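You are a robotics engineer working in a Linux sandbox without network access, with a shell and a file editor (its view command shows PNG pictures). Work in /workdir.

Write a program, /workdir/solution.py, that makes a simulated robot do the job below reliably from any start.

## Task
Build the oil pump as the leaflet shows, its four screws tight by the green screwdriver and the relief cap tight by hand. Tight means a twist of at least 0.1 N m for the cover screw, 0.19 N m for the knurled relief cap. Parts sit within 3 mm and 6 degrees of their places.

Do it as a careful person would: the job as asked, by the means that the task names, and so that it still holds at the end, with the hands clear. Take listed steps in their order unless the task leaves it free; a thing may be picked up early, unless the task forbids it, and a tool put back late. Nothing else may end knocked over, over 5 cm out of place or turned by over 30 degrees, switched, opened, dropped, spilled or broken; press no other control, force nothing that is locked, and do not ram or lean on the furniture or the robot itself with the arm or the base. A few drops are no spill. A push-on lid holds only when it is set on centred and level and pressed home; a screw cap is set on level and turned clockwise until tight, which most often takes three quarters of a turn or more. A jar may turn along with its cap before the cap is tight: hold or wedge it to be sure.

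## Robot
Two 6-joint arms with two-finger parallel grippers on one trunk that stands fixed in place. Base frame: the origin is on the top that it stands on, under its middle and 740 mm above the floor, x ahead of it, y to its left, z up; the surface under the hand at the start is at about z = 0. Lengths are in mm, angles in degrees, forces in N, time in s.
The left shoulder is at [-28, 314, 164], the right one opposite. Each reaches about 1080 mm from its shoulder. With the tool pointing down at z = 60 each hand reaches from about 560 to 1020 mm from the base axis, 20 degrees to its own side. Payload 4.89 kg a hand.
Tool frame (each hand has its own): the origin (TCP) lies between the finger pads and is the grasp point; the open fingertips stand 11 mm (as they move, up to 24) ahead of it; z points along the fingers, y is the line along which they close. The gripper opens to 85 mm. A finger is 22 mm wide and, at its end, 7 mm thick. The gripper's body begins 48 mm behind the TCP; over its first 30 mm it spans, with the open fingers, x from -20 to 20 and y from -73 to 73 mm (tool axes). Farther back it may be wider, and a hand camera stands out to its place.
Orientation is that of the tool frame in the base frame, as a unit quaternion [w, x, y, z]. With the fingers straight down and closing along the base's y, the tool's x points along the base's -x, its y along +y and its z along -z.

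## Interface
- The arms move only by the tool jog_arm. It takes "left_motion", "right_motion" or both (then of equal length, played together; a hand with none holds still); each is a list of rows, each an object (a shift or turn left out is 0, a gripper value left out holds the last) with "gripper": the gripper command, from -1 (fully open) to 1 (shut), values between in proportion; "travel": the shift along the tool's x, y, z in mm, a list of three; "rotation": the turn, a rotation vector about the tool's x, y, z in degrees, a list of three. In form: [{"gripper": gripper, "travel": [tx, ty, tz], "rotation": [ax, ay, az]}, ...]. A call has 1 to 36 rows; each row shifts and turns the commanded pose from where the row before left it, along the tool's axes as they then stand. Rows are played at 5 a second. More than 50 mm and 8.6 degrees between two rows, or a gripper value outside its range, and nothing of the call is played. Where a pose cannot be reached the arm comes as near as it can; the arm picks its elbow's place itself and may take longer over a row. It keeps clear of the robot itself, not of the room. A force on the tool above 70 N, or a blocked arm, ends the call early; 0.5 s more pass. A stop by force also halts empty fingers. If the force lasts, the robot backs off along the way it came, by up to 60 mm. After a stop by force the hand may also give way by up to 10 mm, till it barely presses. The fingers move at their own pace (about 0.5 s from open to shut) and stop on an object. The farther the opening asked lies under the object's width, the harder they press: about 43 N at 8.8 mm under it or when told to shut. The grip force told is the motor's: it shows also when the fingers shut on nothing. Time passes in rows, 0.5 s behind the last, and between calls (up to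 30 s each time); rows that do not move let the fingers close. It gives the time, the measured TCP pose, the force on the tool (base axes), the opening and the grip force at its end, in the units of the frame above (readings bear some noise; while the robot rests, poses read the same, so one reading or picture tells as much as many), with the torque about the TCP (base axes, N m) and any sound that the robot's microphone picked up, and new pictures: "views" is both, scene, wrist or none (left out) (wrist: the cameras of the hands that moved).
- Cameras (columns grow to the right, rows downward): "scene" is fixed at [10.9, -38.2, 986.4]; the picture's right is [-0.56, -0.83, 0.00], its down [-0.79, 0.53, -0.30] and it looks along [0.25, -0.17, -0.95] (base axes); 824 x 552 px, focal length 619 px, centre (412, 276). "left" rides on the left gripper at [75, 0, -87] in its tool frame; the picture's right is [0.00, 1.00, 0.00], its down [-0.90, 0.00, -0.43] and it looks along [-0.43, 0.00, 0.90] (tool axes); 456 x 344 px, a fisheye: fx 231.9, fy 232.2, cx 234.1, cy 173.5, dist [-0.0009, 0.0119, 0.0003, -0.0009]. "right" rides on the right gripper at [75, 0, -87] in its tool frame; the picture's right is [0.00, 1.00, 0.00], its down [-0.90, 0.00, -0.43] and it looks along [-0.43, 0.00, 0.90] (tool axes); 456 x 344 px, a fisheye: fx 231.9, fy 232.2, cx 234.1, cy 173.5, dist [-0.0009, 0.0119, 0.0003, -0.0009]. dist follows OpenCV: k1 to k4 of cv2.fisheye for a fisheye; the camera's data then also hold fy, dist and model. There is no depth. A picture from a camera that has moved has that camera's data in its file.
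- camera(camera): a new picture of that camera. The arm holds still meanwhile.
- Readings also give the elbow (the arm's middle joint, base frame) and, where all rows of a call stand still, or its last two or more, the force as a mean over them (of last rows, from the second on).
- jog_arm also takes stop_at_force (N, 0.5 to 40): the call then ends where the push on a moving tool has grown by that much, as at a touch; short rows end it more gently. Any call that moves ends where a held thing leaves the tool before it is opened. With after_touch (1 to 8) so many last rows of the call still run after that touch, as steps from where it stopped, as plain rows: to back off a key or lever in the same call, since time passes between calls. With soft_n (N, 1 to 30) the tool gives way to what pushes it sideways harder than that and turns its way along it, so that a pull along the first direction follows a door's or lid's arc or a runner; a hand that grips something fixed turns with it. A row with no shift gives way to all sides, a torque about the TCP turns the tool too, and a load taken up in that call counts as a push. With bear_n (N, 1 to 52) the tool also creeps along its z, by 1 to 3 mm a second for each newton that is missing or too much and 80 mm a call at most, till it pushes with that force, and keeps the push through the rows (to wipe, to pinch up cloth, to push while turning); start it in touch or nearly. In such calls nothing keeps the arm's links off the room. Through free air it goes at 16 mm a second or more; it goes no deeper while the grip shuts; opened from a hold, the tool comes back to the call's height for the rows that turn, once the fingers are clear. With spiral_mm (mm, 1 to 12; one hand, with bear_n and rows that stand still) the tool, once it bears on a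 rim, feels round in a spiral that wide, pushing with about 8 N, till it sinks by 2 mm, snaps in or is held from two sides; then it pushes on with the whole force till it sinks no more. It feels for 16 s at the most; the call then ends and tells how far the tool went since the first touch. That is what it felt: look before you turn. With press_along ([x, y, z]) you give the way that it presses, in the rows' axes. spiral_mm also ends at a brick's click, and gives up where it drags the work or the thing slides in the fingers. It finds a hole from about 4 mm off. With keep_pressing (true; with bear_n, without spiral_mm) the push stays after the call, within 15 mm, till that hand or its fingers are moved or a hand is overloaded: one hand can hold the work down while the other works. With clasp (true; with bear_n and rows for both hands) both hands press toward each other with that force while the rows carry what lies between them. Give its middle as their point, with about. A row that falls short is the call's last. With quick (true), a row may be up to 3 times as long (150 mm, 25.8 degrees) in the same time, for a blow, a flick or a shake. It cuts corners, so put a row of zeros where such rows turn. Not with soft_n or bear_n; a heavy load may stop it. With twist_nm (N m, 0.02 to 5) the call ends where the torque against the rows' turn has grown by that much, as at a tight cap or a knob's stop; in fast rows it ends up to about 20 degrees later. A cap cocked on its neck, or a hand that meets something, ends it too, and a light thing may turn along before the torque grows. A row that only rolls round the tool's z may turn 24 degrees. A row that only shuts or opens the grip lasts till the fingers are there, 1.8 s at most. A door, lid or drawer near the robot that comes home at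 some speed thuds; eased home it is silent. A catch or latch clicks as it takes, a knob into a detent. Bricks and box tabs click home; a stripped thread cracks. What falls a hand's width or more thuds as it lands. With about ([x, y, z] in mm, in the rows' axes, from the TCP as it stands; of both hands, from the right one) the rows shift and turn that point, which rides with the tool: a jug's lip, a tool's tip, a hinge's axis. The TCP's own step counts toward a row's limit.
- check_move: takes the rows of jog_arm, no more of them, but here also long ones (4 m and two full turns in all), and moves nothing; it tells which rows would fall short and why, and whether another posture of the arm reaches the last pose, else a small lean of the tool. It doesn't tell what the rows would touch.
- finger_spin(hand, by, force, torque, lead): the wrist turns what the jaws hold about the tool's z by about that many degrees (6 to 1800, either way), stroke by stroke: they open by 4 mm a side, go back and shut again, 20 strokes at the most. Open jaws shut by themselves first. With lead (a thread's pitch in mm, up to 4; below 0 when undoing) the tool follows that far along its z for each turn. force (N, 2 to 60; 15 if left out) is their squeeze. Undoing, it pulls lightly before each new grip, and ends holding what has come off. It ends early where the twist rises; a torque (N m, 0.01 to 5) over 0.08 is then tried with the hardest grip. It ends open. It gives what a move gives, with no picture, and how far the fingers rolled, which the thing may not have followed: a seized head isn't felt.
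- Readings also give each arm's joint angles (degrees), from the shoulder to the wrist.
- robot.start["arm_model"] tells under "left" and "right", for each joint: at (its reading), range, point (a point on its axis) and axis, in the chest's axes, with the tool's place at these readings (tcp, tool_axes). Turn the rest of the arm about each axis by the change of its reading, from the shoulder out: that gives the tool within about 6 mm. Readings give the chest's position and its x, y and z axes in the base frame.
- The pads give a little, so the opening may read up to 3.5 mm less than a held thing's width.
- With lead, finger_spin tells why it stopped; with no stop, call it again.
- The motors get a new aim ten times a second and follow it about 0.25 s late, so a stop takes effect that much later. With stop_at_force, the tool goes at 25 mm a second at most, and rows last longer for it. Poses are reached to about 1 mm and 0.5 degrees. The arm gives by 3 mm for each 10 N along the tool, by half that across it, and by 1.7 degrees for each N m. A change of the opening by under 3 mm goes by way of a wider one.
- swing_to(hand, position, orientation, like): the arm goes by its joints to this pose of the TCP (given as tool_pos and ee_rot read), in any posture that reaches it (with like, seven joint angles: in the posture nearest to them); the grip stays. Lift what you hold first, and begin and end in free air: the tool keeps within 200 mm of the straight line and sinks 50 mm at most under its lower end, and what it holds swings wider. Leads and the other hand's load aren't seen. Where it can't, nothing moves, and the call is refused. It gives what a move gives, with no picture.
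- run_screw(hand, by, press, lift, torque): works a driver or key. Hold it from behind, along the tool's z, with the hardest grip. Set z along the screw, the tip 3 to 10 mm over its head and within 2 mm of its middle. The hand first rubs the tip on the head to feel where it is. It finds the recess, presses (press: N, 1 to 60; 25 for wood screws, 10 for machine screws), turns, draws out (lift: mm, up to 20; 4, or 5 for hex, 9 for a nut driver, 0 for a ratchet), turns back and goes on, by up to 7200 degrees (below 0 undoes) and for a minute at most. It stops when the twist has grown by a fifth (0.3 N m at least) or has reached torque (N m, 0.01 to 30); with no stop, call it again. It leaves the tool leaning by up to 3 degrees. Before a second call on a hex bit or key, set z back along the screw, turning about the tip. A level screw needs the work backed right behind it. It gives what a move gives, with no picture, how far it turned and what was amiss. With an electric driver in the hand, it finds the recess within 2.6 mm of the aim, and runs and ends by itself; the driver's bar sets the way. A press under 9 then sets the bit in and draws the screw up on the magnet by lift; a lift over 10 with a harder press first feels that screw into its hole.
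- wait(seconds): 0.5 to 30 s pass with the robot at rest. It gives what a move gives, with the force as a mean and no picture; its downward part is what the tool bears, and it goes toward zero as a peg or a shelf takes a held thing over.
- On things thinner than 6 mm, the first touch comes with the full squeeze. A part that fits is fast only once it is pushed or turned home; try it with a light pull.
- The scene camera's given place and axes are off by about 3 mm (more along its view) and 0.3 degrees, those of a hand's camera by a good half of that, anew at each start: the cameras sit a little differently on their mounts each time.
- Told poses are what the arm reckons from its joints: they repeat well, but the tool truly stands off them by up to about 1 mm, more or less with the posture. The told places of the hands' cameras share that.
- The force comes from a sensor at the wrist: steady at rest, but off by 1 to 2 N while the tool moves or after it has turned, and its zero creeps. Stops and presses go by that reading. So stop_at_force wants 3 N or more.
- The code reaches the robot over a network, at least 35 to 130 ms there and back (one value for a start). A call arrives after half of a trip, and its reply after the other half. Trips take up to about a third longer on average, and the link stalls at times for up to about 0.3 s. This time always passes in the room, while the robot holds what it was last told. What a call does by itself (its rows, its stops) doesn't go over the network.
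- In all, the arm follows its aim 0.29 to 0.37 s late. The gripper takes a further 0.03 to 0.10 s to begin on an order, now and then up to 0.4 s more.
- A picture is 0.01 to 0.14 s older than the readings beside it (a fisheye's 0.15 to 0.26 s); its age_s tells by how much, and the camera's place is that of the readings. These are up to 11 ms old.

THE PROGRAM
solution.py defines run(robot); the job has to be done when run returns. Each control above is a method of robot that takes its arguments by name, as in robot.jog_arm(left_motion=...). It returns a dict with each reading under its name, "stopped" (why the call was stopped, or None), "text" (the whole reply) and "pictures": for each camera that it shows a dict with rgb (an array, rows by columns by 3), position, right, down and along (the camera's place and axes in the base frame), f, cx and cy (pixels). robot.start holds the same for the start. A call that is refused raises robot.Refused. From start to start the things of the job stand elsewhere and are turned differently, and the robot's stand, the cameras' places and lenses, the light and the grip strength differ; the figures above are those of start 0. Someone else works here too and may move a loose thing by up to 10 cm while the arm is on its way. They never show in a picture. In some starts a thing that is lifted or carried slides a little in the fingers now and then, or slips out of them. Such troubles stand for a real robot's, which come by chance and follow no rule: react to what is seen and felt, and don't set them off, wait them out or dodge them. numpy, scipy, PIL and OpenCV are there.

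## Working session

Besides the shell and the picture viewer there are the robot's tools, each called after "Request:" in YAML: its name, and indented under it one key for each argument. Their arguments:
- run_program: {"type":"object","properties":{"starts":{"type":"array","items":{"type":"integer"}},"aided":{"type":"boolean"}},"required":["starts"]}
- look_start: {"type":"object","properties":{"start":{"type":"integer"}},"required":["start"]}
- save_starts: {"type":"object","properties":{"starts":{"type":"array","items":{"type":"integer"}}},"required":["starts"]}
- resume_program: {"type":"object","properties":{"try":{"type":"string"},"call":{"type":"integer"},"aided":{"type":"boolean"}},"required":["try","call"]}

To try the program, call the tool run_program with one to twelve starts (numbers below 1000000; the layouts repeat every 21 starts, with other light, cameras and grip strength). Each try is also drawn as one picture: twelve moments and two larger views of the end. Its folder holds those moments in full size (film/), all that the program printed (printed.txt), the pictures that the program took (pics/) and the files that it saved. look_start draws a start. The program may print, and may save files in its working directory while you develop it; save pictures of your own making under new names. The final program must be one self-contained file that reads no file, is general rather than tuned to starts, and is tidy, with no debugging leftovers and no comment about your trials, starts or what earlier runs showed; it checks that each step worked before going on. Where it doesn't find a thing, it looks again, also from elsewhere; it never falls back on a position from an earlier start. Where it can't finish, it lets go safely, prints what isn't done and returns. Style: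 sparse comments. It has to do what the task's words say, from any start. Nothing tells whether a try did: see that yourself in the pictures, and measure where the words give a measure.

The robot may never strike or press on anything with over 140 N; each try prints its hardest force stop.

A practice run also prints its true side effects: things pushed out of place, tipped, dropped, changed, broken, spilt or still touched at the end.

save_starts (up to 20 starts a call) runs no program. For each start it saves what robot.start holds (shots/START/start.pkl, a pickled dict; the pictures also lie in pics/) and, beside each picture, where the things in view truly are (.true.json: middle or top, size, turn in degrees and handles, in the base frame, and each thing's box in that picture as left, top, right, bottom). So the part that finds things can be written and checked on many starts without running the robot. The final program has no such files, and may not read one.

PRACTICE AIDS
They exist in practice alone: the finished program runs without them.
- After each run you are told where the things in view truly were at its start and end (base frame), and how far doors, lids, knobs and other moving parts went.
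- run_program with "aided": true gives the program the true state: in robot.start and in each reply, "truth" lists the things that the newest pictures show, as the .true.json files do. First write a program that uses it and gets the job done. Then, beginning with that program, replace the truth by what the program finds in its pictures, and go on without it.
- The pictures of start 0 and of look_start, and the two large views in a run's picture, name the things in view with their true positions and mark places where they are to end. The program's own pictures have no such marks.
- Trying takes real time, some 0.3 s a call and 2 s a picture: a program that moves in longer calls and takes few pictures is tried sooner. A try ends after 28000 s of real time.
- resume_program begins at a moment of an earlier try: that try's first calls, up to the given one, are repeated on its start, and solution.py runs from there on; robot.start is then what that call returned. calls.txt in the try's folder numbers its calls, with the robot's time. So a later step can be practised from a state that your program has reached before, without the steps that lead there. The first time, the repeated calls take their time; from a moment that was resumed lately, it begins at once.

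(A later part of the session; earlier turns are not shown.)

Request:
run_program:
  starts: [1,2,3,4,6,7,13,14,16,0,18,8]
  aided: true

```text
start 1: the program ran to its end; ended at 1773 s after 640 calls; force stops 0; side effects: pump driver is still touched; picture: runs/027_start1/film.png
truly, at the start (base frame, mm): dowel pin middle [260.0, -360.0, 25.0], turned -90.0 degrees; dowel pin middle [260.0, -398.0, 25.0], turned -90.0 degrees; gear housing middle [387.0, 5.0, 9.0], turned -87.0 degrees; long-shafted drive gear middle [474.0, -257.0, 34.0], turned 18.0 degrees; black idler gear middle [165.0, -4.0, 26.0], turned -138.0 degrees; pump cover middle [444.0, -133.0, 6.0], turned -54.0 degrees; bronze bush middle [141.0, -100.0, 10.0], turned 114.0 degrees; bronze bush middle [495.0, 58.0, 10.0], turned 111.0 degrees; relief piston middle [377.0, -317.0, 11.0], turned -133.0 degrees; relief spring middle [207.0, -256.0, 13.0], turned 159.0 degrees; cover screw middle [373.0, -359.0, 20.0], turned -39.0 degrees; cover screw middle [383.0, -549.0, 20.0], turned -56.0 degrees; cover screw middle [393.0, -277.0, 20.0], turned 126.0 degrees; cover screw middle [346.0, -524.0, 20.0], turned -90.0 degrees; knurled relief cap middle [399.0, -232.0, 19.0], turned -23.0 degrees; oil pump leaflet middle [621.0, -201.0, 133.0], turned -89.0 degrees
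truly, at the end (base frame, mm): gear housing middle [300.0, -187.0, 37.0], turned -90.0 degrees; long-shafted drive gear middle [300.0, -171.0, 51.0], turned 33.0 degrees; black idler gear middle [300.0, -203.0, 43.0], turned 167.0 degrees; pump cover middle [300.0, -187.0, 52.0], turned -90.0 degrees; bronze bush middle [300.0, -171.0, 57.0], turned 84.0 degrees; bronze bush middle [300.0, -203.0, 57.0], turned 98.0 degrees; relief spring middle [207.0, -256.0, 13.0], turned 159.0 degrees; cover screw middle [280.0, -230.0, 46.0], turned 68.0 degrees; cover screw middle [320.0, -230.0, 47.0], turned 1.0 degrees; cover screw middle [280.0, -144.0, 47.0], turned 91.0 degrees; knurled relief cap middle [399.0, -232.0, 19.0], turned -23.0 degrees; green cross screwdriver middle [270.0, -301.0, 292.0], turned -177.0 degrees; oil pump leaflet middle [621.0, -201.0, 133.0], turned -89.0 degrees
[702] setback: the screw is not where it was
[1185] setback: the screw is not tight: the bit has left its recess
[1218] setback: the screw is not tight: the bit has slid off the head
[1245] setback: the screw is not tight: the bit has slid off the head
[1273] setback: the screw is not tight: the bit has slid off the head
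[1352] setback: the screw is not tight: the bit has found no recess
[1431] setback: the screw is not tight: the bit has found no recess
[1509] setback: the screw is not tight: the bit has found no recess
[1588] setback: the screw is not tight: the bit has found no recess
[1668] setback: the screw is not tight: the bit has found no recess
[1747] setback: the screw is not tight: the bit has found no recess
[1770] setback: no free way to the driver
[1771] setback: no free way to the driver
[1772] setback: no free way to the driver
[1772] not done: tighten the screw at (-20, -43); tighten the screw at (-20, 43); tighten the screw at (20, -43); put

start 2: the program ran to its end; ended at 1834 s after 666 calls; force stops 0; side effects: pump driver is still touched; picture: runs/027_start2/film.png
truly, at the start (base frame, mm): dowel pin middle [260.0, -660.0, 25.0], turned -90.0 degrees; dowel pin middle [260.0, -698.0, 25.0], turned -90.0 degrees; gear housing middle [431.0, -281.0, 9.0], turned 144.0 degrees; long-shafted drive gear middle [137.0, -246.0, 34.0], turned -102.0 degrees; black idler gear middle [427.0, -543.0, 26.0], turned 88.0 degrees; pump cover middle [445.0, -426.0, 6.0], turned 117.0 degrees; bronze bush middle [356.0, -170.0, 10.0], turned 84.0 degrees; bronze bush middle [198.0, -326.0, 10.0], turned -113.0 degrees; relief piston middle [209.0, -552.0, 11.0], turned -73.0 degrees; relief spring middle [247.0, -804.0, 13.0], turned -24.0 degrees; cover screw middle [125.0, -539.0, 20.0], turned -69.0 degrees; cover screw middle [320.0, -698.0, 24.0], turned -90.0 degrees; cover screw middle [320.0, -736.0, 24.0], turned -90.0 degrees; cover screw middle [192.0, -766.0, 20.0], turned -59.0 degrees; knurled relief cap middle [357.0, -484.0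, 19.0], turned 115.0 degrees; filter bowl middle [315.0, 38.0, 78.0], turned -90.0 degrees
truly, at the end (base frame, mm): gear housing middle [300.0, -488.0, 37.0], turned 90.0 degrees; long-shafted drive gear middle [301.0, -472.0, 51.0], turned -57.0 degrees; pump cover middle [301.0, -488.0, 52.0], turned 90.0 degrees; bronze bush middle [301.0, -472.0, 57.0], turned 24.0 degrees; bronze bush middle [301.0, -504.0, 57.0], turned 98.0 degrees; relief piston middle [209.0, -552.0, 11.0], turned -73.0 degrees; relief spring middle [247.0, -804.0, 13.0], turned -24.0 degrees; cover screw middle [320.0, -530.0, 47.0], turned -134.0 degrees; cover screw middle [280.0, -530.0, 47.0], turned -117.0 degrees; cover screw middle [280.0, -444.0, 47.0], turned -60.0 degrees; cover screw middle [320.0, -444.0, 42.0], turned -83.0 degrees; knurled relief cap middle [357.0, -484.0, 19.0], turned 115.0 degrees; green cross screwdriver middle [270.0, -303.0, 331.0], turned -157.0 degrees; new filter element middle [337.0, -97.0, 47.0], turned -90.0 degrees; new bypass valve middle [263.0, -97.0, 20.0], turned -90.0 degrees; filter bowl middle [315.0, 38.0, 78.0], turned -90.0 degrees
[570] setback: a straight move ended early: stopped in row 4 (right hand): the held thing left the tool; the commanded pose i
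[1182] setback: the screw is not tight: the bit has found no recess
[1259] setback: the screw is not tight: the bit has found no recess
[1338] setback: the screw is not tight: the bit has found no recess
[1397] setback: the screw is not tight: it turns freely and follows no thread
[1447] setback: the screw is not tight: the arm has no room here
[1524] setback: the screw is not tight: the bit has found no recess
[1603] setback: the screw is not tight: the bit has found no recess
[1682] setback: the screw is not tight: the bit has found no recess
[1730] setback: the screw is not tight: the arm has no room here
[1807] setback: the screw is not tight: the bit has found no recess
[1831] setback: no free way to the driver
[1832] setback: no free way to the driver
[1833] setback: no free way to the driver
[1833] not done: tighten the screw at (-20, -43); tighten the screw at (-20, 43); tighten the screw at (20, -43); put

start 3: the program ran to its end; ended at 2192 s after 709 calls; force stops 0; side effects: none; picture: runs/027_start3/film.png
truly, at the start (base frame, mm): dowel pin middle [260.0, -360.0, 25.0], turned -90.0 degrees; dowel pin middle [260.0, -398.0, 25.0], turned -90.0 degrees; gear housing middle [433.0, 22.0, 9.0], turned -137.0 degrees; long-shafted drive gear middle [99.0, -61.0, 34.0], turned -126.0 degrees; black idler gear middle [383.0, -271.0, 26.0], turned -22.0 degrees; pump cover middle [454.0, -153.0, 6.0], turned -69.0 degrees; bronze bush middle [133.0, -254.0, 10.0], turned 94.0 degrees; bronze bush middle [129.0, -198.0, 10.0], turned 12.0 degrees; relief piston middle [341.0, -535.0, 11.0], turned 71.0 degrees; relief spring middle [197.0, -265.0, 13.0], turned 131.0 degrees; cover screw middle [192.0, -221.0, 20.0], turned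 130.0 degrees; cover screw middle [388.0, -345.0, 20.0], turned 123.0 degrees; cover screw middle [369.0, -409.0, 20.0], turned -107.0 degrees; cover screw middle [382.0, -472.0, 20.0], turned 179.0 degrees; knurled relief cap middle [450.0, -260.0, 19.0], turned -111.0 degrees; oil pump leaflet middle [619.0, -174.0, 133.0], turned -91.0 degrees
truly, at the end (base frame, mm): gear housing middle [300.0, -187.0, 37.0], turned -90.0 degrees; long-shafted drive gear middle [300.0, -172.0, 51.0], turned 120.0 degrees; black idler gear middle [300.0, -204.0, 43.0], turned 6.0 degrees; pump cover middle [300.0, -187.0, 52.0], turned -91.0 degrees; bronze bush middle [300.0, -204.0, 57.0], turned 107.0 degrees; bronze bush middle [300.0, -172.0, 57.0], turned 26.0 degrees; relief piston middle [341.0, -535.0, 11.0], turned 71.0 degrees; relief spring middle [197.0, -265.0, 13.0], turned 131.0 degrees; cover screw middle [320.0, -144.0, 42.0], turned -11.0 degrees; cover screw middle [280.0, -230.0, 42.0], turned 24.0 degrees; cover screw middle [280.0, -144.0, 46.0], turned -119.0 degrees; cover screw middle [320.0, -230.0, 47.0], turned -124.0 degrees; knurled relief cap middle [450.0, -260.0, 19.0], turned -111.0 degrees; filter bowl middle [315.0, 338.0, 78.0], turned -90.0 degrees; cartridge filter leaflet middle [624.0, 338.0, 133.0], turned -90.0 degrees; new filter element middle [337.0, 203.0, 47.0], turned -90.0 degrees
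[413] setback: the fingers did not shut on the drive
[1173] setback: the screw is not tight: the bit has found no recess
[1431] setback: the screw is not tight: the bit has found no recess
[1505] setback: the screw is not tight: it turns freely and follows no thread
[1582] setback: the screw is not tight: the bit has found no recess
[1684] setback: the screw is not tight: it turns freely and follows no thread
[1730] setback: the screw is not tight: it turns freely and follows no thread
[1809] setback: the screw is not tight: the bit has found no recess
[1883] setback: the screw is not tight: the bit has found no recess
[1946] setback: the screw is not tight: the bit has found no recess
[2021] setback: the screw is not tight: the bit has found no recess
[2096] setback: the screw is not tight: the bit has found no recess
[2192] not done: tighten the screw at (-20, 43); tighten the screw at (20, -43); put the screwdriver back; fit the pi

start 4: the program ran to its end; ended at 3265 s after 1304 calls; force stops 0; side effects: none; picture: runs/027_start4/film.png
truly, at the start (base frame, mm): dowel pin middle [260.0, -660.0, 25.0], turned -90.0 degrees; dowel pin middle [260.0, -698.0, 25.0], turned -90.0 degrees; gear housing middle [461.0, -354.0, 9.0], turned -115.0 degrees; long-shafted drive gear middle [372.0, -345.0, 34.0], turned 34.0 degrees; black idler gear middle [190.0, -522.0, 26.0], turned 166.0 degrees; pump cover middle [449.0, -526.0, 6.0], turned -126.0 degrees; bronze bush middle [523.0, -254.0, 10.0], turned -67.0 degrees; bronze bush middle [197.0, -406.0, 10.0], turned 167.0 degrees; relief piston middle [387.0, -432.0, 11.0], turned -110.0 degrees; relief spring middle [259.0, -826.0, 13.0], turned -129.0 degrees; cover screw middle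 [375.0, -628.0, 20.0], turned -55.0 degrees; cover screw middle [141.0, -709.0, 20.0], turned 71.0 degrees; cover screw middle [190.0, -696.0, 20.0], turned 7.0 degrees; cover screw middle [134.0, -791.0, 20.0], turned 17.0 degrees; knurled relief cap middle [232.0, -591.0, 19.0], turned -33.0 degrees; cartridge filter leaflet middle [624.0, 38.0, 133.0], turned -90.0 degrees
truly, at the end (base frame, mm): gear housing middle [301.0, -488.0, 37.0], turned -90.0 degrees; long-shafted drive gear middle [300.0, -471.0, 51.0], turned 1.0 degrees; black idler gear middle [300.0, -504.0, 43.0], turned 90.0 degrees; pump cover middle [300.0, -487.0, 52.0], turned -90.0 degrees; bronze bush middle [300.0, -471.0, 57.0], turned -112.0 degrees; bronze bush middle [301.0, -504.0, 57.0], turned -150.0 degrees; relief piston middle [387.0, -432.0, 11.0], turned -110.0 degrees; relief spring middle [259.0, -826.0, 13.0], turned -129.0 degrees; cover screw middle [320.0, -444.0, 42.0], turned -174.0 degrees; cover screw middle [320.0, -530.0, 46.0], turned 102.0 degrees; cover screw middle [280.0, -444.0, 42.0], turned -80.0 degrees; cover screw middle [280.0, -530.0, 42.0], turned -55.0 degrees; knurled relief cap middle [226.0, -584.0, 19.0], turned -44.0 degrees; clear rocker cover middle [450.0, 418.0, 43.0], turned -90.0 degrees; pushrod middle [326.0, 351.0, 39.0], turned -90.0 degrees; pushrod middle [326.0, 391.0, 39.0], turned -90.0 degrees
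[1126] setback: the screw is not tight: it turns freely and follows no thread
[1205] setback: the screw is not tight: the bit has found no recess
[1427] setback: the screw is not tight: the bit has found no recess
[1466] setback: the screw is not tight: it turns freely and follows no thread
[1506] setback: the screw is not tight: the bit has left its recess
[1582] setback: the screw is not tight: the bit has left its recess
[1680] setback: the screw is not tight: the bit has found no recess
[1818] setback: the screw is not tight: the bit has found no recess
[1865] setback: the screw is not tight: the bit has found no recess
[1901] setback: the screw is not tight: the bit has slid off the head
[1948] setback: the screw is not tight: the bit has slid off the head
[2323] setback: no driver is to be seen
[2498] setback: no driver is to be seen
[2682] setback: no driver is to be seen
[2859] setback: no driver is to be seen
[3048] setback: no driver is to be seen
[3229] setback: no driver is to be seen
[3265] not done: tighten the screw at (20, -43); put the screwdriver back; fit the piston at (0, -92); fit the spring

start 6: the program ran to its end; ended at 2055 s after 994 calls; force stops 0; side effects: none; picture: runs/027_start6/film.png
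truly, at the start (base frame, mm): dowel pin middle [260.0, -360.0, 25.0], turned -90.0 degrees; dowel pin middle [260.0, -398.0, 25.0], turned -90.0 degrees; gear housing middle [160.0, -187.0, 9.0], turned -70.0 degrees; long-shafted drive gear middle [312.0, 88.0, 34.0], turned -150.0 degrees; black idler gear middle [196.0, 38.0, 26.0], turned -42.0 degrees; pump cover middle [425.0, -106.0, 6.0], turned -177.0 degrees; bronze bush middle [449.0, -19.0, 10.0], turned -159.0 degrees; bronze bush middle [243.0, -98.0, 10.0], turned 56.0 degrees; relief piston middle [108.0, -299.0, 11.0], turned 25.0 degrees; relief spring middle [486.0, -321.0, 13.0], turned -173.0 degrees; cover screw middle [429.0, -212.0, 20.0], turned 59.0 degrees; cover screw middle [220.0, -358.0, 20.0], turned -41.0 degrees; cover screw middle [320.0, -436.0, 24.0], turned -90.0 degrees; cover screw middle [320.0, -474.0, 24.0], turned -90.0 degrees; knurled relief cap middle [362.0, -173.0, 19.0], turned -68.0 degrees; green cross screwdriver middle [391.0, -443.0, 15.0], turned -80.0 degrees
truly, at the end (base frame, mm): dowel pin middle [300.0, -143.0, 37.0], turned -74.0 degrees; dowel pin middle [300.0, -233.0, 37.0], turned -73.0 degrees; gear housing middle [300.0, -188.0, 37.0], turned -90.0 degrees; long-shafted drive gear middle [301.0, -165.0, 57.0], turned 167.0 degrees; black idler gear middle [196.0, 38.0, 26.0], turned -42.0 degrees; pump cover middle [425.0, -106.0, 6.0], turned -177.0 degrees; bronze bush middle [449.0, -19.0, 10.0], turned -159.0 degrees; bronze bush middle [243.0, -98.0, 10.0], turned 56.0 degrees; relief piston middle [108.0, -299.0, 11.0], turned 25.0 degrees; cover screw middle [429.0, -212.0, 20.0], turned 59.0 degrees; cover screw middle [220.0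, -358.0, 20.0], turned -41.0 degrees; cover screw middle [320.0, -436.0, 24.0], turned -90.0 degrees; cover screw middle [320.0, -474.0, 24.0], turned -90.0 degrees; knurled relief cap middle [362.0, -173.0, 19.0], turned -68.0 degrees
[418] setback: the drive is not where it was
[523] setback: the drive is not in its seat
[600] setback: the drive is not in its seat
[857] setback: the fingers did not shut on the drive
[1076] setback: no drive is to be seen
[1257] setback: no drive is to be seen
[1439] setback: no drive is to be seen
[1647] setback: no drive is to be seen
[1833] setback: no drive is to be seen
[2019] setback: no drive is to be seen
[2055] not done: fit the drive at (0, 16); fit the idler at (0, -16); fit the cover at (0, 0); fit the bush at (0, 16

start 7: the program ran to its end; ended at 1634 s after 640 calls; force stops 0; side effects: pump driver is still touched; picture: runs/027_start7/film.png
truly, at the start (base frame, mm): dowel pin middle [260.0, -360.0, 25.0], turned -90.0 degrees; dowel pin middle [260.0, -398.0, 25.0], turned -90.0 degrees; gear housing middle [427.0, -74.0, 9.0], turned 121.0 degrees; long-shafted drive gear middle [171.0, -130.0, 34.0], turned 129.0 degrees; black idler gear middle [278.0, 115.0, 26.0], turned 108.0 degrees; pump cover middle [168.0, -262.0, 6.0], turned 71.0 degrees; bronze bush middle [503.0, 92.0, 10.0], turned 106.0 degrees; bronze bush middle [396.0, -218.0, 10.0], turned -160.0 degrees; relief piston middle [386.0, -498.0, 11.0], turned -90.0 degrees; relief spring middle [381.0, -367.0, 13.0], turned 119.0 degrees; cover screw middle [394.0, -174.0, 20.0], turned -21.0 degrees; cover screw middle [375.0, -278.0, 20.0], turned 156.0 degrees; cover screw middle [400.0, -404.0, 20.0], turned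 -154.0 degrees; cover screw middle [321.0, -519.0, 20.0], turned 49.0 degrees; knurled relief cap middle [473.0, -256.0, 19.0], turned -88.0 degrees; green cross screwdriver middle [449.0, -412.0, 15.0], turned -91.0 degrees
truly, at the end (base frame, mm): gear housing middle [300.0, -188.0, 37.0], turned 90.0 degrees; pump cover middle [300.0, -188.0, 52.0], turned 90.0 degrees; relief piston middle [386.0, -498.0, 11.0], turned -90.0 degrees; relief spring middle [381.0, -367.0, 13.0], turned 119.0 degrees; knurled relief cap middle [473.0, -256.0, 19.0], turned -88.0 degrees; green cross screwdriver middle [276.0, -298.0, 291.0], turned 155.0 degrees; oil pump leaflet middle [612.0, -191.0, 133.0], turned -87.0 degrees
[1120] setback: the screw is not tight: it turns freely and follows no thread
[1171] setback: the screw is not tight: it turns freely and follows no thread
[1240] setback: the screw is not tight: it turns freely and follows no thread
[1288] setback: the screw is not tight: it turns freely and follows no thread
[1320] setback: the screw is not tight: the bit has slid off the head
[1348] setback: the screw is not tight: the bit has slid off the head
[1375] setback: the screw is not tight: the bit has slid off the head
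[1453] setback: the screw is not tight: the bit has found no recess
[1531] setback: the screw is not tight: the bit has found no recess
[1609] setback: the screw is not tight: the bit has found no recess
[1631] setback: no free way to the driver
[1632] setback: no free way to the driver
[1633] setback: no free way to the driver
[1633] not done: tighten the screw at (-20, -43); tighten the screw at (-20, 43); tighten the screw at (20, -43); put

start 13: the program ran to its end; ended at 2398 s after 702 calls; force stops 0; side effects: none; picture: runs/027_start13/film.png
truly, at the start (base frame, mm): dowel pin middle [260.0, -360.0, 25.0], turned -90.0 degrees; dowel pin middle [260.0, -398.0, 25.0], turned -90.0 degrees; gear housing middle [441.0, 117.0, 9.0], turned -89.0 degrees; long-shafted drive gear middle [372.0, 69.0, 34.0], turned 66.0 degrees; black idler gear middle [172.0, -96.0, 26.0], turned -108.0 degrees; pump cover middle [436.0, -67.0, 6.0], turned 4.0 degrees; bronze bush middle [368.0, -269.0, 10.0], turned -10.0 degrees; bronze bush middle [424.0, 11.0, 10.0], turned 16.0 degrees; relief piston middle [230.0, -290.0, 11.0], turned -124.0 degrees; relief spring middle [315.0, -332.0, 13.0], turned 172.0 degrees; cover screw middle [374.0, -326.0, 20.0], turned -151.0 degrees; cover screw middle [392.0, -424.0, 20.0], turned -98.0 degrees; cover screw middle [345.0, -543.0, 20.0], turned -33.0 degrees; cover screw middle [383.0, -498.0, 20.0], turned 144.0 degrees; knurled relief cap middle [453.0, -248.0, 19.0], turned -5.0 degrees; green cross screwdriver middle [451.0, -428.0, 15.0], turned -92.0 degrees
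truly, at the end (base frame, mm): gear housing middle [300.0, -187.0, 37.0], turned -90.0 degrees; long-shafted drive gear middle [300.0, -172.0, 51.0], turned 36.0 degrees; black idler gear middle [300.0, -204.0, 43.0], turned -127.0 degrees; pump cover middle [300.0, -187.0, 52.0], turned -90.0 degrees; bronze bush middle [300.0, -171.0, 57.0], turned 35.0 degrees; bronze bush middle [300.0, -204.0, 57.0], turned 22.0 degrees; relief piston middle [230.0, -290.0, 11.0], turned -124.0 degrees; relief spring middle [315.0, -332.0, 13.0], turned 172.0 degrees; cover screw middle [320.0, -144.0, 42.0], turned 102.0 degrees; cover screw middle [280.0, -230.0, 42.0], turned 168.0 degrees; cover screw middle [320.0, -230.0, 46.0], turned 96.0 degrees; cover screw middle [280.0, -144.0, 42.0], turned 171.0 degrees; knurled relief cap middle [453.0, -248.0, 19.0], turned -5.0 degrees; filter bowl middle [315.0, 338.0, 78.0], turned -90.0 degrees; cartridge filter leaflet middle [624.0, 338.0, 133.0], turned -90.0 degrees; new filter element middle [337.0, 203.0, 47.0], turned -90.0 degrees
[377] setback: the fingers did not shut on the housing
[1525] setback: the screw is not tight: the bit has left its recess
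[1599] setback: the screw is not tight: it turns freely and follows no thread
[1680] setback: the screw is not tight: the bit has found no recess
[1758] setback: the screw is not tight: the bit has found no recess
[1837] setback: the screw is not tight: the bit has found no recess
[1915] setback: the screw is not tight: the bit has found no recess
[1994] setback: the screw is not tight: the bit has found no recess
[2072] setback: the screw is not tight: the bit has found no recess
[2221] setback: the screw is not tight: the bit has found no recess
[2301] setback: the screw is not tight: the bit has found no recess
[2397] not done: tighten the screw at (20, -43); put the screwdriver back; fit the piston at (0, -92); fit the spring

start 14: the program ran to its end; ended at 2036 s after 754 calls; force stops 0; side effects: pump driver is still touched; picture: runs/027_start14/film.png
truly, at the start (base frame, mm): dowel pin middle [210.0, -760.0, 25.0], turned -90.0 degrees; dowel pin middle [210.0, -798.0, 25.0], turned -90.0 degrees; gear housing middle [144.0, -633.0, 9.0], turned -99.0 degrees; long-shafted drive gear middle [237.0, -274.0, 16.0], turned -162.0 degrees; black idler gear middle [365.0, -524.0, 26.0], turned 2.0 degrees; pump cover middle [432.0, -540.0, 6.0], turned -88.0 degrees; bronze bush middle [342.0, -312.0, 10.0], turned 40.0 degrees; bronze bush middle [362.0, -593.0, 10.0], turned 80.0 degrees; relief piston middle [389.0, -637.0, 11.0], turned -121.0 degrees; relief spring middle [350.0, -637.0, 13.0], turned -31.0 degrees; cover screw middle [386.0, -678.0, 20.0], turned -154.0 degrees; cover screw middle [305.0, -821.0, 20.0], turned 131.0 degrees; cover screw middle [444.0, -774.0, 20.0], turned -140.0 degrees; cover screw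 middle [140.0, -860.0, 20.0], turned -43.0 degrees; knurled relief cap middle [317.0, -686.0, 19.0], turned -89.0 degrees; cartridge filter leaflet middle [574.0, -62.0, 133.0], turned -90.0 degrees
truly, at the end (base frame, mm): gear housing middle [250.0, -587.0, 37.0], turned -90.0 degrees; long-shafted drive gear middle [250.0, -572.0, 51.0], turned -138.0 degrees; pump cover middle [250.0, -588.0, 52.0], turned -90.0 degrees; bronze bush middle [250.0, -604.0, 57.0], turned -90.0 degrees; bronze bush middle [250.0, -572.0, 57.0], turned 67.0 degrees; relief piston middle [389.0, -637.0, 11.0], turned -121.0 degrees; relief spring middle [350.0, -637.0, 13.0], turned -31.0 degrees; cover screw middle [230.0, -545.0, 47.0], turned 100.0 degrees; knurled relief cap middle [317.0, -686.0, 19.0], turned -89.0 degrees; green cross screwdriver middle [275.0, -263.0, 290.0], turned -160.0 degrees; new filter element middle [287.0, -198.0, 47.0], turned -90.0 degrees; filter bowl middle [265.0, -62.0, 78.0], turned -90.0 degrees; new bypass valve middle [213.0, -198.0, 20.0], turned -90.0 degrees; cartridge filter leaflet middle [574.0, -62.0, 133.0], turned -90.0 degrees; scrap tray middle [275.0, 82.0, 15.0], turned -90.0 degrees
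[512] setback: the idler is not where it was
[833] setback: the screw is not where it was
[1101] setback: stopped on the way: stopped in row 2 (right hand): the arm was blocked; the commanded pose is now the measured
[1104] setback: stopped on the way: stopped in row 2 (right hand): the arm was blocked (forearm on something outside); the com
[1372] setback: the screw is not tight: it turns freely and follows no thread
[1454] setback: the screw is not tight: the bit has found no recess
[1533] setback: the screw is not tight: the bit has found no recess
[1612] setback: the screw is not tight: the bit has found no recess
[1690] setback: the screw is not tight: the bit has found no recess
[1769] setback: the screw is not tight: the bit has found no recess
[1848] setback: the screw is not tight: the bit has found no recess
[1895] setback: the screw is not tight: the bit has slid off the head
[1948] setback: the screw is not tight: the bit has slid off the head
[1997] setback: the screw is not tight: the bit has slid off the head
[2029] setback: stopped on the way: stopped in row 14 (right hand): the arm was blocked (forearm on something outside); the co
[2033] setback: stopped on the way: stopped in row 1 (right hand): the arm was blocked (forearm on something outside); the com
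[2036] setback: stopped on the way: stopped in row 1 (right hand): the arm was blocked (forearm on something outside); the com
[2036] not done: tighten the screw at (-20, -43); tighten the screw at (-20, 43); tighten the screw at (20, -43); put

start 16: the program ran to its end; ended at 1380 s after 544 calls; force stops 0; side effects: none; picture: runs/027_start16/film.png
truly, at the start (base frame, mm): dowel pin middle [210.0, -660.0, 25.0], turned -90.0 degrees; dowel pin middle [210.0, -698.0, 25.0], turned -90.0 degrees; gear housing middle [388.0, -373.0, 9.0], turned -60.0 degrees; long-shafted drive gear middle [231.0, -408.0, 25.0], turned -174.0 degrees; black idler gear middle [397.0, -207.0, 26.0], turned -149.0 degrees; pump cover middle [423.0, -522.0, 6.0], turned -84.0 degrees; bronze bush middle [331.0, -200.0, 10.0], turned 174.0 degrees; bronze bush middle [179.0, -550.0, 10.0], turned -36.0 degrees; relief piston middle [358.0, -530.0, 11.0], turned -169.0 degrees; relief spring middle [90.0, -770.0, 13.0], turned -164.0 degrees; cover screw middle [270.0, -660.0, 24.0], turned -90.0 degrees; cover screw middle [326.0, -505.0, 20.0], turned 95.0 degrees; cover screw middle [135.0, -681.0, 20.0], turned -16.0 degrees; cover screw middle [270.0, -774.0, 24.0], turned -90.0 degrees; knurled relief cap middle [331.0, -582.0, 19.0], turned 23.0 degrees; cartridge filter leaflet middle [574.0, 38.0, 133.0], turned -90.0 degrees
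truly, at the end (base frame, mm): dowel pin middle [250.0, -443.0, 37.0], turned -34.0 degrees; dowel pin middle [250.0, -533.0, 37.0], turned -101.0 degrees; gear housing middle [251.0, -489.0, 43.0], turned -90.0 degrees; long-shafted drive gear middle [231.0, -406.0, 25.0], turned -173.0 degrees; black idler gear middle [397.0, -207.0, 26.0], turned -149.0 degrees; pump cover middle [423.0, -522.0, 6.0], turned -84.0 degrees; bronze bush middle [331.0, -200.0, 10.0], turned 174.0 degrees; bronze bush middle [179.0, -550.0, 10.0], turned -36.0 degrees; relief piston middle [358.0, -530.0, 11.0], turned -169.0 degrees; relief spring middle [90.0, -770.0, 13.0], turned -164.0 degrees; cover screw middle [270.0, -660.0, 24.0], turned -90.0 degrees; cover screw middle [326.0, -505.0, 20.0], turned 95.0 degrees; cover screw middle [135.0, -681.0, 20.0], turned -16.0 degrees; cover screw middle [270.0, -774.0, 24.0], turned -90.0 degrees; knurled relief cap middle [331.0, -582.0, 19.0], turned 23.0 degrees
[448] setback: the housing does not go in
[575] setback: the housing does not go in
[702] setback: the housing does not go in
[827] setback: the housing does not go in
[957] setback: the housing does not go in
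[1086] setback: the housing does not go in
[1175] setback: the fingers met something beside the housing
[1255] setback: the housing is not in its seat
[1311] setback: the housing is not in its seat
[1368] setback: the housing is not in its seat
[1379] not done: fit the housing at (0, 0); fit the drive at (0, 16); fit the idler at (0, -16); fit the cover at (0,

start 0: the program ran to its end; ended at 2887 s after 1409 calls; force stops 0; side effects: none; picture: runs/027_start0/film.png
truly, at the start (base frame, mm): dowel pin middle [260.0, -360.0, 25.0], turned -90.0 degrees; dowel pin middle [260.0, -398.0, 25.0], turned -90.0 degrees; gear housing middle [129.0, 46.0, 9.0], turned 29.0 degrees; long-shafted drive gear middle [312.0, -109.0, 25.0], turned -15.0 degrees; black idler gear middle [145.0, -109.0, 26.0], turned -109.0 degrees; pump cover middle [456.0, -123.0, 6.0], turned 92.0 degrees; bronze bush middle [179.0, -239.0, 10.0], turned -152.0 degrees; bronze bush middle [159.0, -193.0, 10.0], turned -88.0 degrees; relief piston middle [213.0, -443.0, 7.0], turned 92.0 degrees; relief spring middle [169.0, -321.0, 13.0], turned -52.0 degrees; cover screw middle [394.0, -302.0, 20.0], turned -45.0 degrees; cover screw middle [388.0, -344.0, 20.0], turned 72.0 degrees; cover screw middle [500.0, -369.0, 20.0], turned 130.0 degrees; cover screw middle [303.0, -527.0, 20.0], turned 136.0 degrees; knurled relief cap middle [482.0, -263.0, 19.0], turned -134.0 degrees; oil pump leaflet middle [624.0, -162.0, 133.0], turned -89.0 degrees
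truly, at the end (base frame, mm): dowel pin middle [292.0, -159.0, 32.0], turned 159.0 degrees; dowel pin middle [268.0, -263.0, 12.0], turned -112.0 degrees; gear housing middle [306.0, -205.0, 41.0], turned -88.0 degrees; long-shafted drive gear middle [321.0, -106.0, 25.0], turned -9.0 degrees; black idler gear middle [145.0, -109.0, 26.0], turned -109.0 degrees; pump cover middle [456.0, -123.0, 6.0], turned 92.0 degrees; bronze bush middle [179.0, -239.0, 10.0], turned -152.0 degrees; bronze bush middle [159.0, -193.0, 10.0], turned -88.0 degrees; relief piston middle [213.0, -443.0, 7.0], turned 92.0 degrees; relief spring middle [169.0, -321.0, 13.0], turned -52.0 degrees; cover screw middle [394.0, -302.0, 20.0], turned -45.0 degrees; cover screw middle [500.0, -369.0, 20.0], turned 130.0 degrees; cover screw middle [303.0, -527.0, 20.0], turned 136.0 degrees; knurled relief cap middle [482.0, -263.0, 19.0], turned -134.0 degrees
[385] setback: the housing does not go in
[449] setback: the housing does not go in
[517] setback: the housing does not go in
[613] setback: the housing does not go in
[704] setback: the housing is not in its seat
[745] setback: the housing does not go in
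[834] setback: the housing is not in its seat
[878] setback: the housing does not go in
[953] setback: the housing does not go in
[1200] setback: no drive is to be seen
[1400] setback: no drive is to be seen
[1594] setback: no drive is to be seen
[1779] setback: no drive is to be seen
[1965] setback: no drive is to be seen
[2139] setback: no drive is to be seen
[2316] setback: no drive is to be seen
[2494] setback: no drive is to be seen
[2683] setback: no drive is to be seen
[2852] setback: no drive is to be seen
[2886] not done: fit the drive at (0, 16); fit the idler at (0, -16); fit the cover at (0, 0); fit the bush at (0, 16

start 18: the program ran to its end; ended at 1963 s after 702 calls; force stops 0; side effects: pump driver is still touched; picture: runs/027_start18/film.png
truly, at the start (base frame, mm): dowel pin middle [210.0, -610.0, 25.0], turned -90.0 degrees; dowel pin middle [210.0, -648.0, 25.0], turned -90.0 degrees; gear housing middle [396.0, -161.0, 9.0], turned 24.0 degrees; long-shafted drive gear middle [53.0, -260.0, 34.0], turned 179.0 degrees; black idler gear middle [149.0, -149.0, 26.0], turned 7.0 degrees; pump cover middle [387.0, -376.0, 6.0], turned -80.0 degrees; bronze bush middle [253.0, -145.0, 10.0], turned 31.0 degrees; bronze bush middle [314.0, -360.0, 10.0], turned -138.0 degrees; relief piston middle [323.0, -640.0, 7.0], turned -93.0 degrees; relief spring middle [198.0, -772.0, 13.0], turned 94.0 degrees; cover screw middle [270.0, -610.0, 24.0], turned -90.0 degrees; cover screw middle [325.0, -698.0, 20.0], turned 107.0 degrees; cover screw middle [231.0, -781.0, 20.0], turned -93.0 degrees; cover screw middle [97.0, -731.0, 20.0], turned 57.0 degrees; knurled relief cap middle [369.0, -500.0, 19.0], turned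 11.0 degrees; cartridge filter leaflet middle [574.0, 88.0, 133.0], turned -90.0 degrees
truly, at the end (base frame, mm): dowel pin middle [250.0, -393.0, 37.0], turned -58.0 degrees; gear housing middle [250.0, -437.0, 37.0], turned -90.0 degrees; long-shafted drive gear middle [250.0, -422.0, 51.0], turned 136.0 degrees; black idler gear middle [250.0, -454.0, 43.0], turned -115.0 degrees; pump cover middle [250.0, -437.0, 52.0], turned -90.0 degrees; bronze bush middle [250.0, -454.0, 57.0], turned 91.0 degrees; bronze bush middle [250.0, -422.0, 57.0], turned -139.0 degrees; relief piston middle [323.0, -640.0, 7.0], turned -93.0 degrees; relief spring middle [198.0, -772.0, 13.0], turned 94.0 degrees; cover screw middle [230.0, -481.0, 42.0], turned 82.0 degrees; cover screw middle [270.0, -395.0, 42.0], turned 0.0 degrees; cover screw middle [270.0, -481.0, 47.0], turned -138.0 degrees; cover screw middle [230.0, -395.0, 47.0], turned -78.0 degrees; knurled relief cap middle [369.0, -500.0, 19.0], turned 11.0 degrees; green cross screwdriver middle [276.0, -301.0, 331.0], turned -169.0 degrees; new filter element middle [287.0, -48.0, 47.0], turned -90.0 degrees
[1323] setback: the screw is not tight: the bit has found no recess
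[1456] setback: the screw is not tight: the arm has no room here
[1657] setback: the screw is not tight: the bit has left its recess
[1694] setback: the screw is not tight: the bit has slid off the head
[1724] setback: the screw is not tight: the arm has no room here
[1754] setback: the screw is not tight: the arm has no room here
[1782] setback: the screw is not tight: the arm has no room here
[1810] setback: the screw is not tight: the arm has no room here
[1841] setback: the screw is not tight: the bit has slid off the head
[1871] setback: the screw is not tight: the arm has no room here
[1899] setback: the screw is not tight: the arm has no room here
[1936] setback: the screw is not tight: the arm has no room here
[1960] setback: no free way to the driver
[1961] setback: no free way to the driver
[1962] setback: no free way to the driver
[1962] not done: tighten the screw at (-20, 43); tighten the screw at (20, -43); put the screwdriver back; fit the pi

start 8: the program ran to its end; ended at 1465 s after 632 calls; force stops 0; side effects: none; picture: runs/027_start8/film.png
truly, at the start (base frame, mm): dowel pin middle [260.0, -760.0, 25.0], turned -90.0 degrees; dowel pin middle [260.0, -798.0, 25.0], turned -90.0 degrees; gear housing middle [409.0, -406.0, 9.0], turned 177.0 degrees; long-shafted drive gear middle [524.0, -313.0, 34.0], turned -26.0 degrees; black idler gear middle [354.0, -661.0, 26.0], turned 152.0 degrees; pump cover middle [413.0, -544.0, 6.0], turned -100.0 degrees; bronze bush middle [446.0, -277.0, 10.0], turned -31.0 degrees; bronze bush middle [134.0, -633.0, 10.0], turned 148.0 degrees; relief piston middle [169.0, -824.0, 11.0], turned -102.0 degrees; relief spring middle [235.0, -608.0, 13.0], turned -122.0 degrees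; cover screw middle [368.0, -732.0, 20.0], turned -47.0 degrees; cover screw middle [403.0, -787.0, 20.0], turned -46.0 degrees; cover screw middle [210.0, -772.0, 20.0], turned -78.0 degrees; knurled relief cap middle [456.0, -636.0, 19.0], turned 7.0 degrees; filter bowl middle [315.0, -62.0, 78.0], turned -90.0 degrees; new filter element middle [337.0, -198.0, 47.0], turned -90.0 degrees
truly, at the end (base frame, mm): dowel pin middle [300.0, -485.0, 14.0], turned 18.0 degrees; dowel pin middle [300.0, -632.0, 37.0], turned 10.0 degrees; gear housing middle [300.0, -587.0, 37.0], turned 90.0 degrees; long-shafted drive gear middle [300.0, -571.0, 51.0], turned -164.0 degrees; black idler gear middle [297.0, -608.0, 50.0], turned 106.0 degrees; pump cover middle [123.0, -751.0, 6.0], turned -91.0 degrees; bronze bush middle [446.0, -277.0, 10.0], turned -31.0 degrees; bronze bush middle [134.0, -633.0, 10.0], turned 148.0 degrees; relief piston middle [169.0, -824.0, 11.0], turned -102.0 degrees; relief spring middle [235.0, -608.0, 13.0], turned -122.0 degrees; cover screw middle [368.0, -732.0, 20.0], turned -47.0 degrees; cover screw middle [403.0, -787.0, 20.0], turned -46.0 degrees; cover screw middle [210.0, -772.0, 20.0], turned -78.0 degrees; cover screw middle [359.0, -938.0, 20.0], turned 34.0 degrees; knurled relief cap middle [456.0, -636.0, 19.0], turned 7.0 degrees
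[360] setback: a straight move ended early: stopped in row 6 (right hand): the held thing left the tool; the commanded pose i
[684] setback: the cover does not go in
[768] setback: the cover does not go in
[770] setback: a straight move ended early: out of reach
[869] setback: the cover does not go in
[991] setback: the cover does not go in
[993] setback: a straight move ended early: out of reach
[1087] setback: the cover does not go in
[1201] setback: the cover does not go in
[1300] setback: the cover does not go in
[1409] setback: the cover does not go in
[1426] setback: the load has slipped out
[1465] not done: fit the cover at (0, 0); fit the bush at (0, 16); fit the bush at (0, -16); fit the screw at (20, 43
```

```bash
cd /workdir; grep -n "TAKE driver" runs/027_start1/trace.txt | head -1; awk '/TAKE driver/{f=1} f' runs/027_start1/trace.txt | cut -c1-260 | head -70
```

```text
123:[854 p64 c456] TAKE driver [ 150.3 -221.5   14.7] tilt 86 right cost 0.0 w33/50 pitch 90 to False False
[854 p64 c456] TAKE driver [ 150.3 -221.5   14.7] tilt 86 right cost 0.0 w33/50 pitch 90 to False False
[861 p65 c461]   there True true-belief [ 1.2 -3.1  0.9] tilt 0
[868 p65 c464]   gap 33.5 off [-0.3  0.  -0.1]
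[887 p66 c473]   sighted by left (array([ 2.1,  0. , -4.5]), array([-0. ,  0.1,  0. ])) true-belief [3.8 1.5 1.2] tilt 86
[894 p66 c476]   gap 24.1 off [-0.6  0.  -0.2]
[897 p66 c478] HANDED to left (array([-0. , -0.1,  0.6]), array([ 0.1, -0. ,  0. ])) 24.1
[898 p67 c480]   sighted by right (array([ 0. , -2.1,  4.3]), array([-0.7, -0. ,  0. ])) true-belief [ 3.8  0.9 -2.2] tilt 86
[913 p67 c487]   gap 33.1 off [0.5 0.  0.7]
[916 p67 c489] HANDED to right (array([ 1.2,  0. , -0.7]), array([ 0. , -0.2,  0. ])) 33.1
[938 p71 c503] GAUGED (array([ 0.4, -1.4, -2. ]), array([-0.5,  0.4,  0. ]))
[944 p71 c504] SCREW [20.  43.  67.5] lean 0.0 [ 25.7 -18.1 118.   99.9  90.   -4.3]
[951 p72 c507]   hover driver gap 33.1 true-belief [ 3.4  2.5 -1.2] tilt 86
[951 p72 c507]   station [-0.4  0.   0. ]
[957 p72 c509]   sink [19.4 42.5 67.8] row 14: touch
[1013 p72 c511]   work [18.5 41.3 70.7] lean 0.8 q6 133 gap 33.1 turned: 613.0
[1066 p72 c512]   work [18.  39.  67.9] lean 1.1 q6 114 gap 33.1 turned: 909.0
[1098 p72 c513]   work [24.7 40.7 61.3] lean 2.0 q6 26 gap 33.1 turned: 457.0; stopped: the twist has grown
[1101 p72 c515] SCREW [-20.  -43.   67.5] lean 0.0 [ 13.  -33.4 126.1  92.7  90.  -17. ]
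[1105 p73 c519]   hover driver gap 33.1 true-belief [ 1.4  1.3 -2. ] tilt 88
[1105 p73 c519]   station [ 0.2  0.1 -0. ]
[1110 p73 c521]   sink [-20.4 -43.3  69.5] row 13: touch
[1170 p73 c523]   work [-25.7 -48.3  64.5] lean 0.9 q6 137 gap 33.1 turned: 442.0
[1183 p73 c524]   work [-31.6 -47.8  59.7] lean 2.1 q6 135 gap 32.8 turned: 272.0; stopped: the bit has left its recess
[1185 p73 c526] !! setback: the screw is not tight: the bit has left its recess
[1187 p73 c528] SCREW [-20.  -43.   67.5] lean 0.0 [ 13.  -33.4 126.1  92.7  90.  -17. ]
[1194 p74 c531]   hover driver gap 32.8 true-belief [-1.4 -1.5 -1. ] tilt 91
[1194 p74 c531]   station [0.1 0.1 0. ]
[1201 p74 c533]   sink [-21.2 -41.8  56.9] 
[1216 p74 c535]   work [-18.8 -44.6  51.4] lean 3.2 q6 0 gap 32.8 turned: 0.0; stopped: the bit has slid off the head
[1218 p74 c537] !! setback: the screw is not tight: the bit has slid off the head
[1220 p74 c539] SCREW [-20.  -43.   67.5] lean 0.0 [ 13.  -33.4 126.1  92.7  90.  -17. ]
[1222 p75 c542]   hover driver gap 32.8 true-belief [-2.6 -1.3 -1. ] tilt 91
[1222 p75 c542]   station [ 0.2  0.1 -0. ]
[1230 p75 c544]   sink [-19.5 -43.5  55. ] 
[1243 p75 c546]   work [-18.5 -45.8  50.4] lean 3.1 q6 -1 gap 32.8 turned: 0.0; stopped: the bit has slid off the head
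[1245 p75 c548] !! setback: the screw is not tight: the bit has slid off the head
[1247 p75 c550] SCREW [-20.  -43.   67.5] lean 0.0 [ 13.  -33.4 126.1  92.7  90.  -17. ]
[1250 p76 c553]   hover driver gap 32.8 true-belief [-2.8 -1.9 -1. ] tilt 92
[1250 p76 c553]   station [ 0.1  0.2 -0. ]
[1257 p76 c555]   sink [-18.8 -43.8  54.6] 
[1271 p76 c557]   work [-17.5 -46.4  50.6] lean 3.1 q6 -1 gap 32.8 turned: 0.0; stopped: the bit has slid off the head
[1273 p76 c559] !! setback: the screw is not tight: the bit has slid off the head
[1275 p76 c561] SCREW [-20.  -43.   67.5] lean 0.0 [ 13.  -33.4 126.1  92.7  90.  -17. ]
[1277 p77 c564]   hover driver gap 32.8 true-belief [-2.5 -1.7 -1. ] tilt 92
[1277 p77 c564]   station [0.1 0.2 0. ]
[1285 p77 c566]   sink [-19.6 -42.3  57. ] 
[1349 p77 c568]   work [-20.6 -45.3   9.8] lean 3.3 q6 20 gap 32.4 turned: 0.0; stopped: the bit has found no recess
[1352 p77 c570] !! setback: the screw is not tight: the bit has found no recess
[1354 p77 c572] SCREW [-20.  -43.   67.5] lean 0.0 [ 13.  -33.4 126.1  92.7  90.  -17. ]
[1357 p78 c575]   hover driver gap 32.4 true-belief [-4.9 -1.8 -1.1] tilt 93
[1357 p78 c575]   station [0.1 0.2 0. ]
[1364 p78 c577]   sink [-20.4 -43.9  54.5] 
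[1428 p78 c579]   work [-20.  -41.1  11.1] lean 6.3 q6 -20 gap 32.4 turned: 0.0; stopped: the bit has found no recess
[1431 p78 c581] !! setback: the screw is not tight: the bit has found no recess
[1433 p78 c583] SCREW [-20.  -43.   67.5] lean 0.0 [ 13.  -33.4 126.1  92.7  90.  -17. ]
[1435 p79 c586]   hover driver gap 32.4 true-belief [-7.  -3.  -0.6] tilt 95
[1435 p79 c586]   station [ 0.1  0.1 -0. ]
[1442 p79 c588]   sink [-18.7 -43.8  55.3] 
[1506 p79 c590]   work [-15.9 -53.9  11.6] lean 8.0 q6 2 gap 32.4 turned: 0.0; stopped: the bit has found no recess
[1509 p79 c592] !! setback: the screw is not tight: the bit has found no recess
[1511 p79 c594] SCREW [-20.  -43.   67.5] lean 0.0 [ 13.  -33.4 126.1  92.7  90.  -17. ]
[1514 p80 c597]   hover driver gap 32.4 true-belief [-7.5 -3.6 -0.9] tilt 95
[1514 p80 c597]   station [0.1 0.1 0. ]
[1521 p80 c599]   sink [-19.7 -42.3  56.4] 
[1585 p80 c601]   work [-15.8 -55.8  11.8] lean 7.8 q6 14 gap 32.0 turned: 0.0; stopped: the bit has found no recess
[1588 p80 c603] !! setback: the screw is not tight: the bit has found no recess
[1590 p80 c605] SCREW [-20.  -43.   67.5] lean 0.0 [ 13.  -33.4 126.1  92.7  90.  -17. ]
[1593 p81 c608]   hover driver gap 32.0 true-belief [-8.2 -3.5 -0.1] tilt 96
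[1593 p81 c608]   station [0.1 0.2 0. ]
[1601 p81 c610]   sink [-21.1 -45.4  54.2] 
```

```bash
cd /workdir; for s in 1 2 3 4 7 13 14 18; do echo == $s; grep -E "sighted|HANDED|GAUGED" runs/027_start$s/trace.txt | cut -c1-220 | head -6; tail -1 runs/027_start$s/trace.txt; done
```

```text
== 1
[887 p66 c473]   sighted by left (array([ 2.1,  0. , -4.5]), array([-0. ,  0.1,  0. ])) true-belief [3.8 1.5 1.2] tilt 86
[897 p66 c478] HANDED to left (array([-0. , -0.1,  0.6]), array([ 0.1, -0. ,  0. ])) 24.1
[898 p67 c480]   sighted by right (array([ 0. , -2.1,  4.3]), array([-0.7, -0. ,  0. ])) true-belief [ 3.8  0.9 -2.2] tilt 86
[916 p67 c489] HANDED to right (array([ 1.2,  0. , -0.7]), array([ 0. , -0.2,  0. ])) 33.1
[938 p71 c503] GAUGED (array([ 0.4, -1.4, -2. ]), array([-0.5,  0.4,  0. ]))
[1759 p83 c632]   sighted by left (array([31.5, -1.4,  0.3]), array([-0.5, -9.6, -0. ])) true-belief [ 4.1  1.5 -1.3] tilt 97
[1772 p83 c640] END real 2745
== 2
[906 p72 c501]   sighted by left (array([ 3.3,  0. , -0.3]), array([-0. , -0.2,  0. ])) true-belief [ 3.8 -0.2 -1.3] tilt 87
[915 p72 c506] HANDED to left (array([0. , 1.3, 0.7]), array([ 0.2, -0. ,  0. ])) 24.0
[916 p73 c508]   sighted by right (array([ 0. ,  2.9, -0.5]), array([ 0.5, -0. , -0. ])) true-belief [ 3.   1.3 -0.1] tilt 87
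[931 p73 c516] HANDED to right (array([ 1. ,  0. , -0.9]), array([ 0. , -0.3,  0. ])) 33.7
[952 p77 c530] GAUGED (array([ 2.4, -4.3,  0.9]), array([-1.4, -0.8, -0. ]))
[1820 p89 c658]   sighted by left (array([29.9, -4.3,  4.5]), array([-1.4, -9.1, -0.1])) true-belief [ 3.6 -2.  -2.8] tilt 95
[1833 p89 c666] END real 2756
== 3
[897 p67 c487]   sighted by left (array([ 1.4,  0. , -4.2]), array([0. , 0.1, 0. ])) true-belief [ 2.9 -0.5  0.6] tilt 87
[906 p67 c492] HANDED to left (array([-0. ,  0.1,  1.8]), array([ 0.2, -0. ,  0. ])) 24.2
[907 p68 c494]   sighted by right (array([0. , 1.6, 3.6]), array([ 0.6, -0. , -0. ])) true-belief [ 3.7  0.4 -1.1] tilt 86
[924 p68 c503] HANDED to right (array([ 0.7,  0. , -0.7]), array([ 0. , -0.1,  0. ])) 33.1
[946 p72 c517] GAUGED (array([1. , 1.1, 0.2]), array([0.4, 0. , 0. ]))
[2108 p86 c668]   sighted by left (array([10.3,  1.1, -0.1]), array([ 0.4, -2.8,  0. ])) true-belief [  2.8   0.5 -16.3] tilt 89
[2192 p91 c709] END real 3492
== 4
[853 p63 c463]   sighted by left (array([ 1.4,  0. , -5.4]), array([-0. ,  0.3,  0. ])) true-belief [3.3 0.5 1.4] tilt 87
[863 p63 c468] HANDED to left (array([-0. , -0.8,  0.4]), array([-0.1,  0. , -0. ])) 24.1
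[864 p64 c470]   sighted by right (array([ 0. , -0.6,  2.4]), array([ 0.1, -0. ,  0. ])) true-belief [ 4.3 -0.8 -0. ] tilt 86
[880 p64 c478] HANDED to right (array([ 1. ,  0. , -0.8]), array([ 0. , -0.2,  0. ])) 33.6
[902 p68 c492] GAUGED (array([0.4, 2.6, 0. ]), array([ 0.8, -0.1,  0. ]))
[3265 p298 c1304] END real 4606
== 7
[849 p63 c473]   sighted by left (array([ 2.7,  0. , -3.5]), array([ 0. , -0.1,  0. ])) true-belief [3.5 0.1 0.8] tilt 86
[859 p63 c478] HANDED to left (array([-0. , -0.7, -0.1]), array([-0.1,  0. , -0. ])) 23.9
[860 p64 c480]   sighted by right (array([ 0. , -1.8,  1.4]), array([-0., -0., -0.])) true-belief [ 3.5 -0.9 -0.6] tilt 87
[877 p64 c489] HANDED to right (array([ 0.6,  0. , -1.1]), array([ 0. , -0.2,  0. ])) 33.6
[898 p68 c503] GAUGED (array([ 1.,  3., -1.]), array([ 1. , -0.3,  0. ]))
[1620 p80 c632]   sighted by left (array([20.6,  3. , -0.2]), array([ 1. , -6.7,  0.1])) true-belief [ 3.4  2.7 -0.8] tilt 93
[1633 p80 c640] END real 2647
== 13
[903 p65 c477]   sighted by left (array([ 1.5,  0. , -0.3]), array([-0. ,  0.6,  0. ])) true-belief [ 4.6  1.3 -1.1] tilt 86
[914 p65 c482] HANDED to left (array([ 0. ,  0.6, -0. ]), array([-0.1,  0. , -0. ])) 24.0
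[915 p66 c484]   sighted by right (array([ 0. ,  0.5, -1.4]), array([-0.4,  0. , -0. ])) true-belief [ 3.8  1.8 -0.4] tilt 87
[933 p66 c493] HANDED to right (array([ 0.2,  0. , -1. ]), array([-0.,  0.,  0.])) 33.6
[955 p70 c507] GAUGED (array([ 1.2, -1.3,  1.1]), array([-0.4, -0.3, -0. ]))
[2312 p84 c660]   sighted by left (array([13.5, -1.3,  1.9]), array([-0.4, -3.7, -0. ])) true-belief [ 4.4 -0.2 -1.3] tilt 90
[2397 p89 c702] END real 4018
== 14
[1087 p78 c578]   sighted by left (array([ 1.2,  0. , -3.3]), array([-0., -0.,  0.])) true-belief [ 3.8  0.2 -0.6] tilt 86
[1097 p78 c583] HANDED to left (array([ 0. ,  0.2, -0.5]), array([-0.2,  0. , -0. ])) 24.1
[1099 p79 c585]   sighted by right (array([ 0. ,  1.3, -0.2]), array([ 0.5, -0. , -0. ])) true-belief [ 4.3  0.  -0.7] tilt 86
[1122 p79 c598] HANDED to right (array([ 0.6,  0. , -0.7]), array([ 0. , -0.1,  0. ])) 33.3
[1145 p83 c612] GAUGED (array([ 0.5, -0.1,  0.4]), array([0.1, 0.1, 0. ]))
[2012 p95 c742]   sighted by left (array([22.8, -0.1,  2.6]), array([ 0.1, -7.3,  0. ])) true-belief [ 3.4 -1.7 -2.6] tilt 94
[2036 p95 c754] END real 3294
== 18
[1056 p64 c500]   sighted by left (array([ 3. , -0. , -0.1]), array([-0. ,  0.1,  0. ])) true-belief [ 4.6  1.2 -2.3] tilt 87
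[1066 p64 c505] HANDED to left (array([ 0. ,  0.1, -0.6]), array([ 0., -0.,  0.])) 24.0
[1067 p65 c507]   sighted by right (array([-0. , -0.9, -7.7]), array([-0.5,  0. , -0. ])) true-belief [3.6 1.2 5. ] tilt 87
[1084 p65 c515] HANDED to right (array([ 0. ,  0. , -1.1]), array([ 0. , -0.1,  0. ])) 33.5
[1106 p69 c529] GAUGED (array([ 1. , -0.5,  5.4]), array([-0.1, -0.6, -0. ]))
[1948 p84 c694]   sighted by left (array([19.4, -0.5,  6.9]), array([-0.1, -6.7, -0. ])) true-belief [ 3.7 -0.3 -1.6] tilt 93
[1962 p84 c702] END real 3098
```

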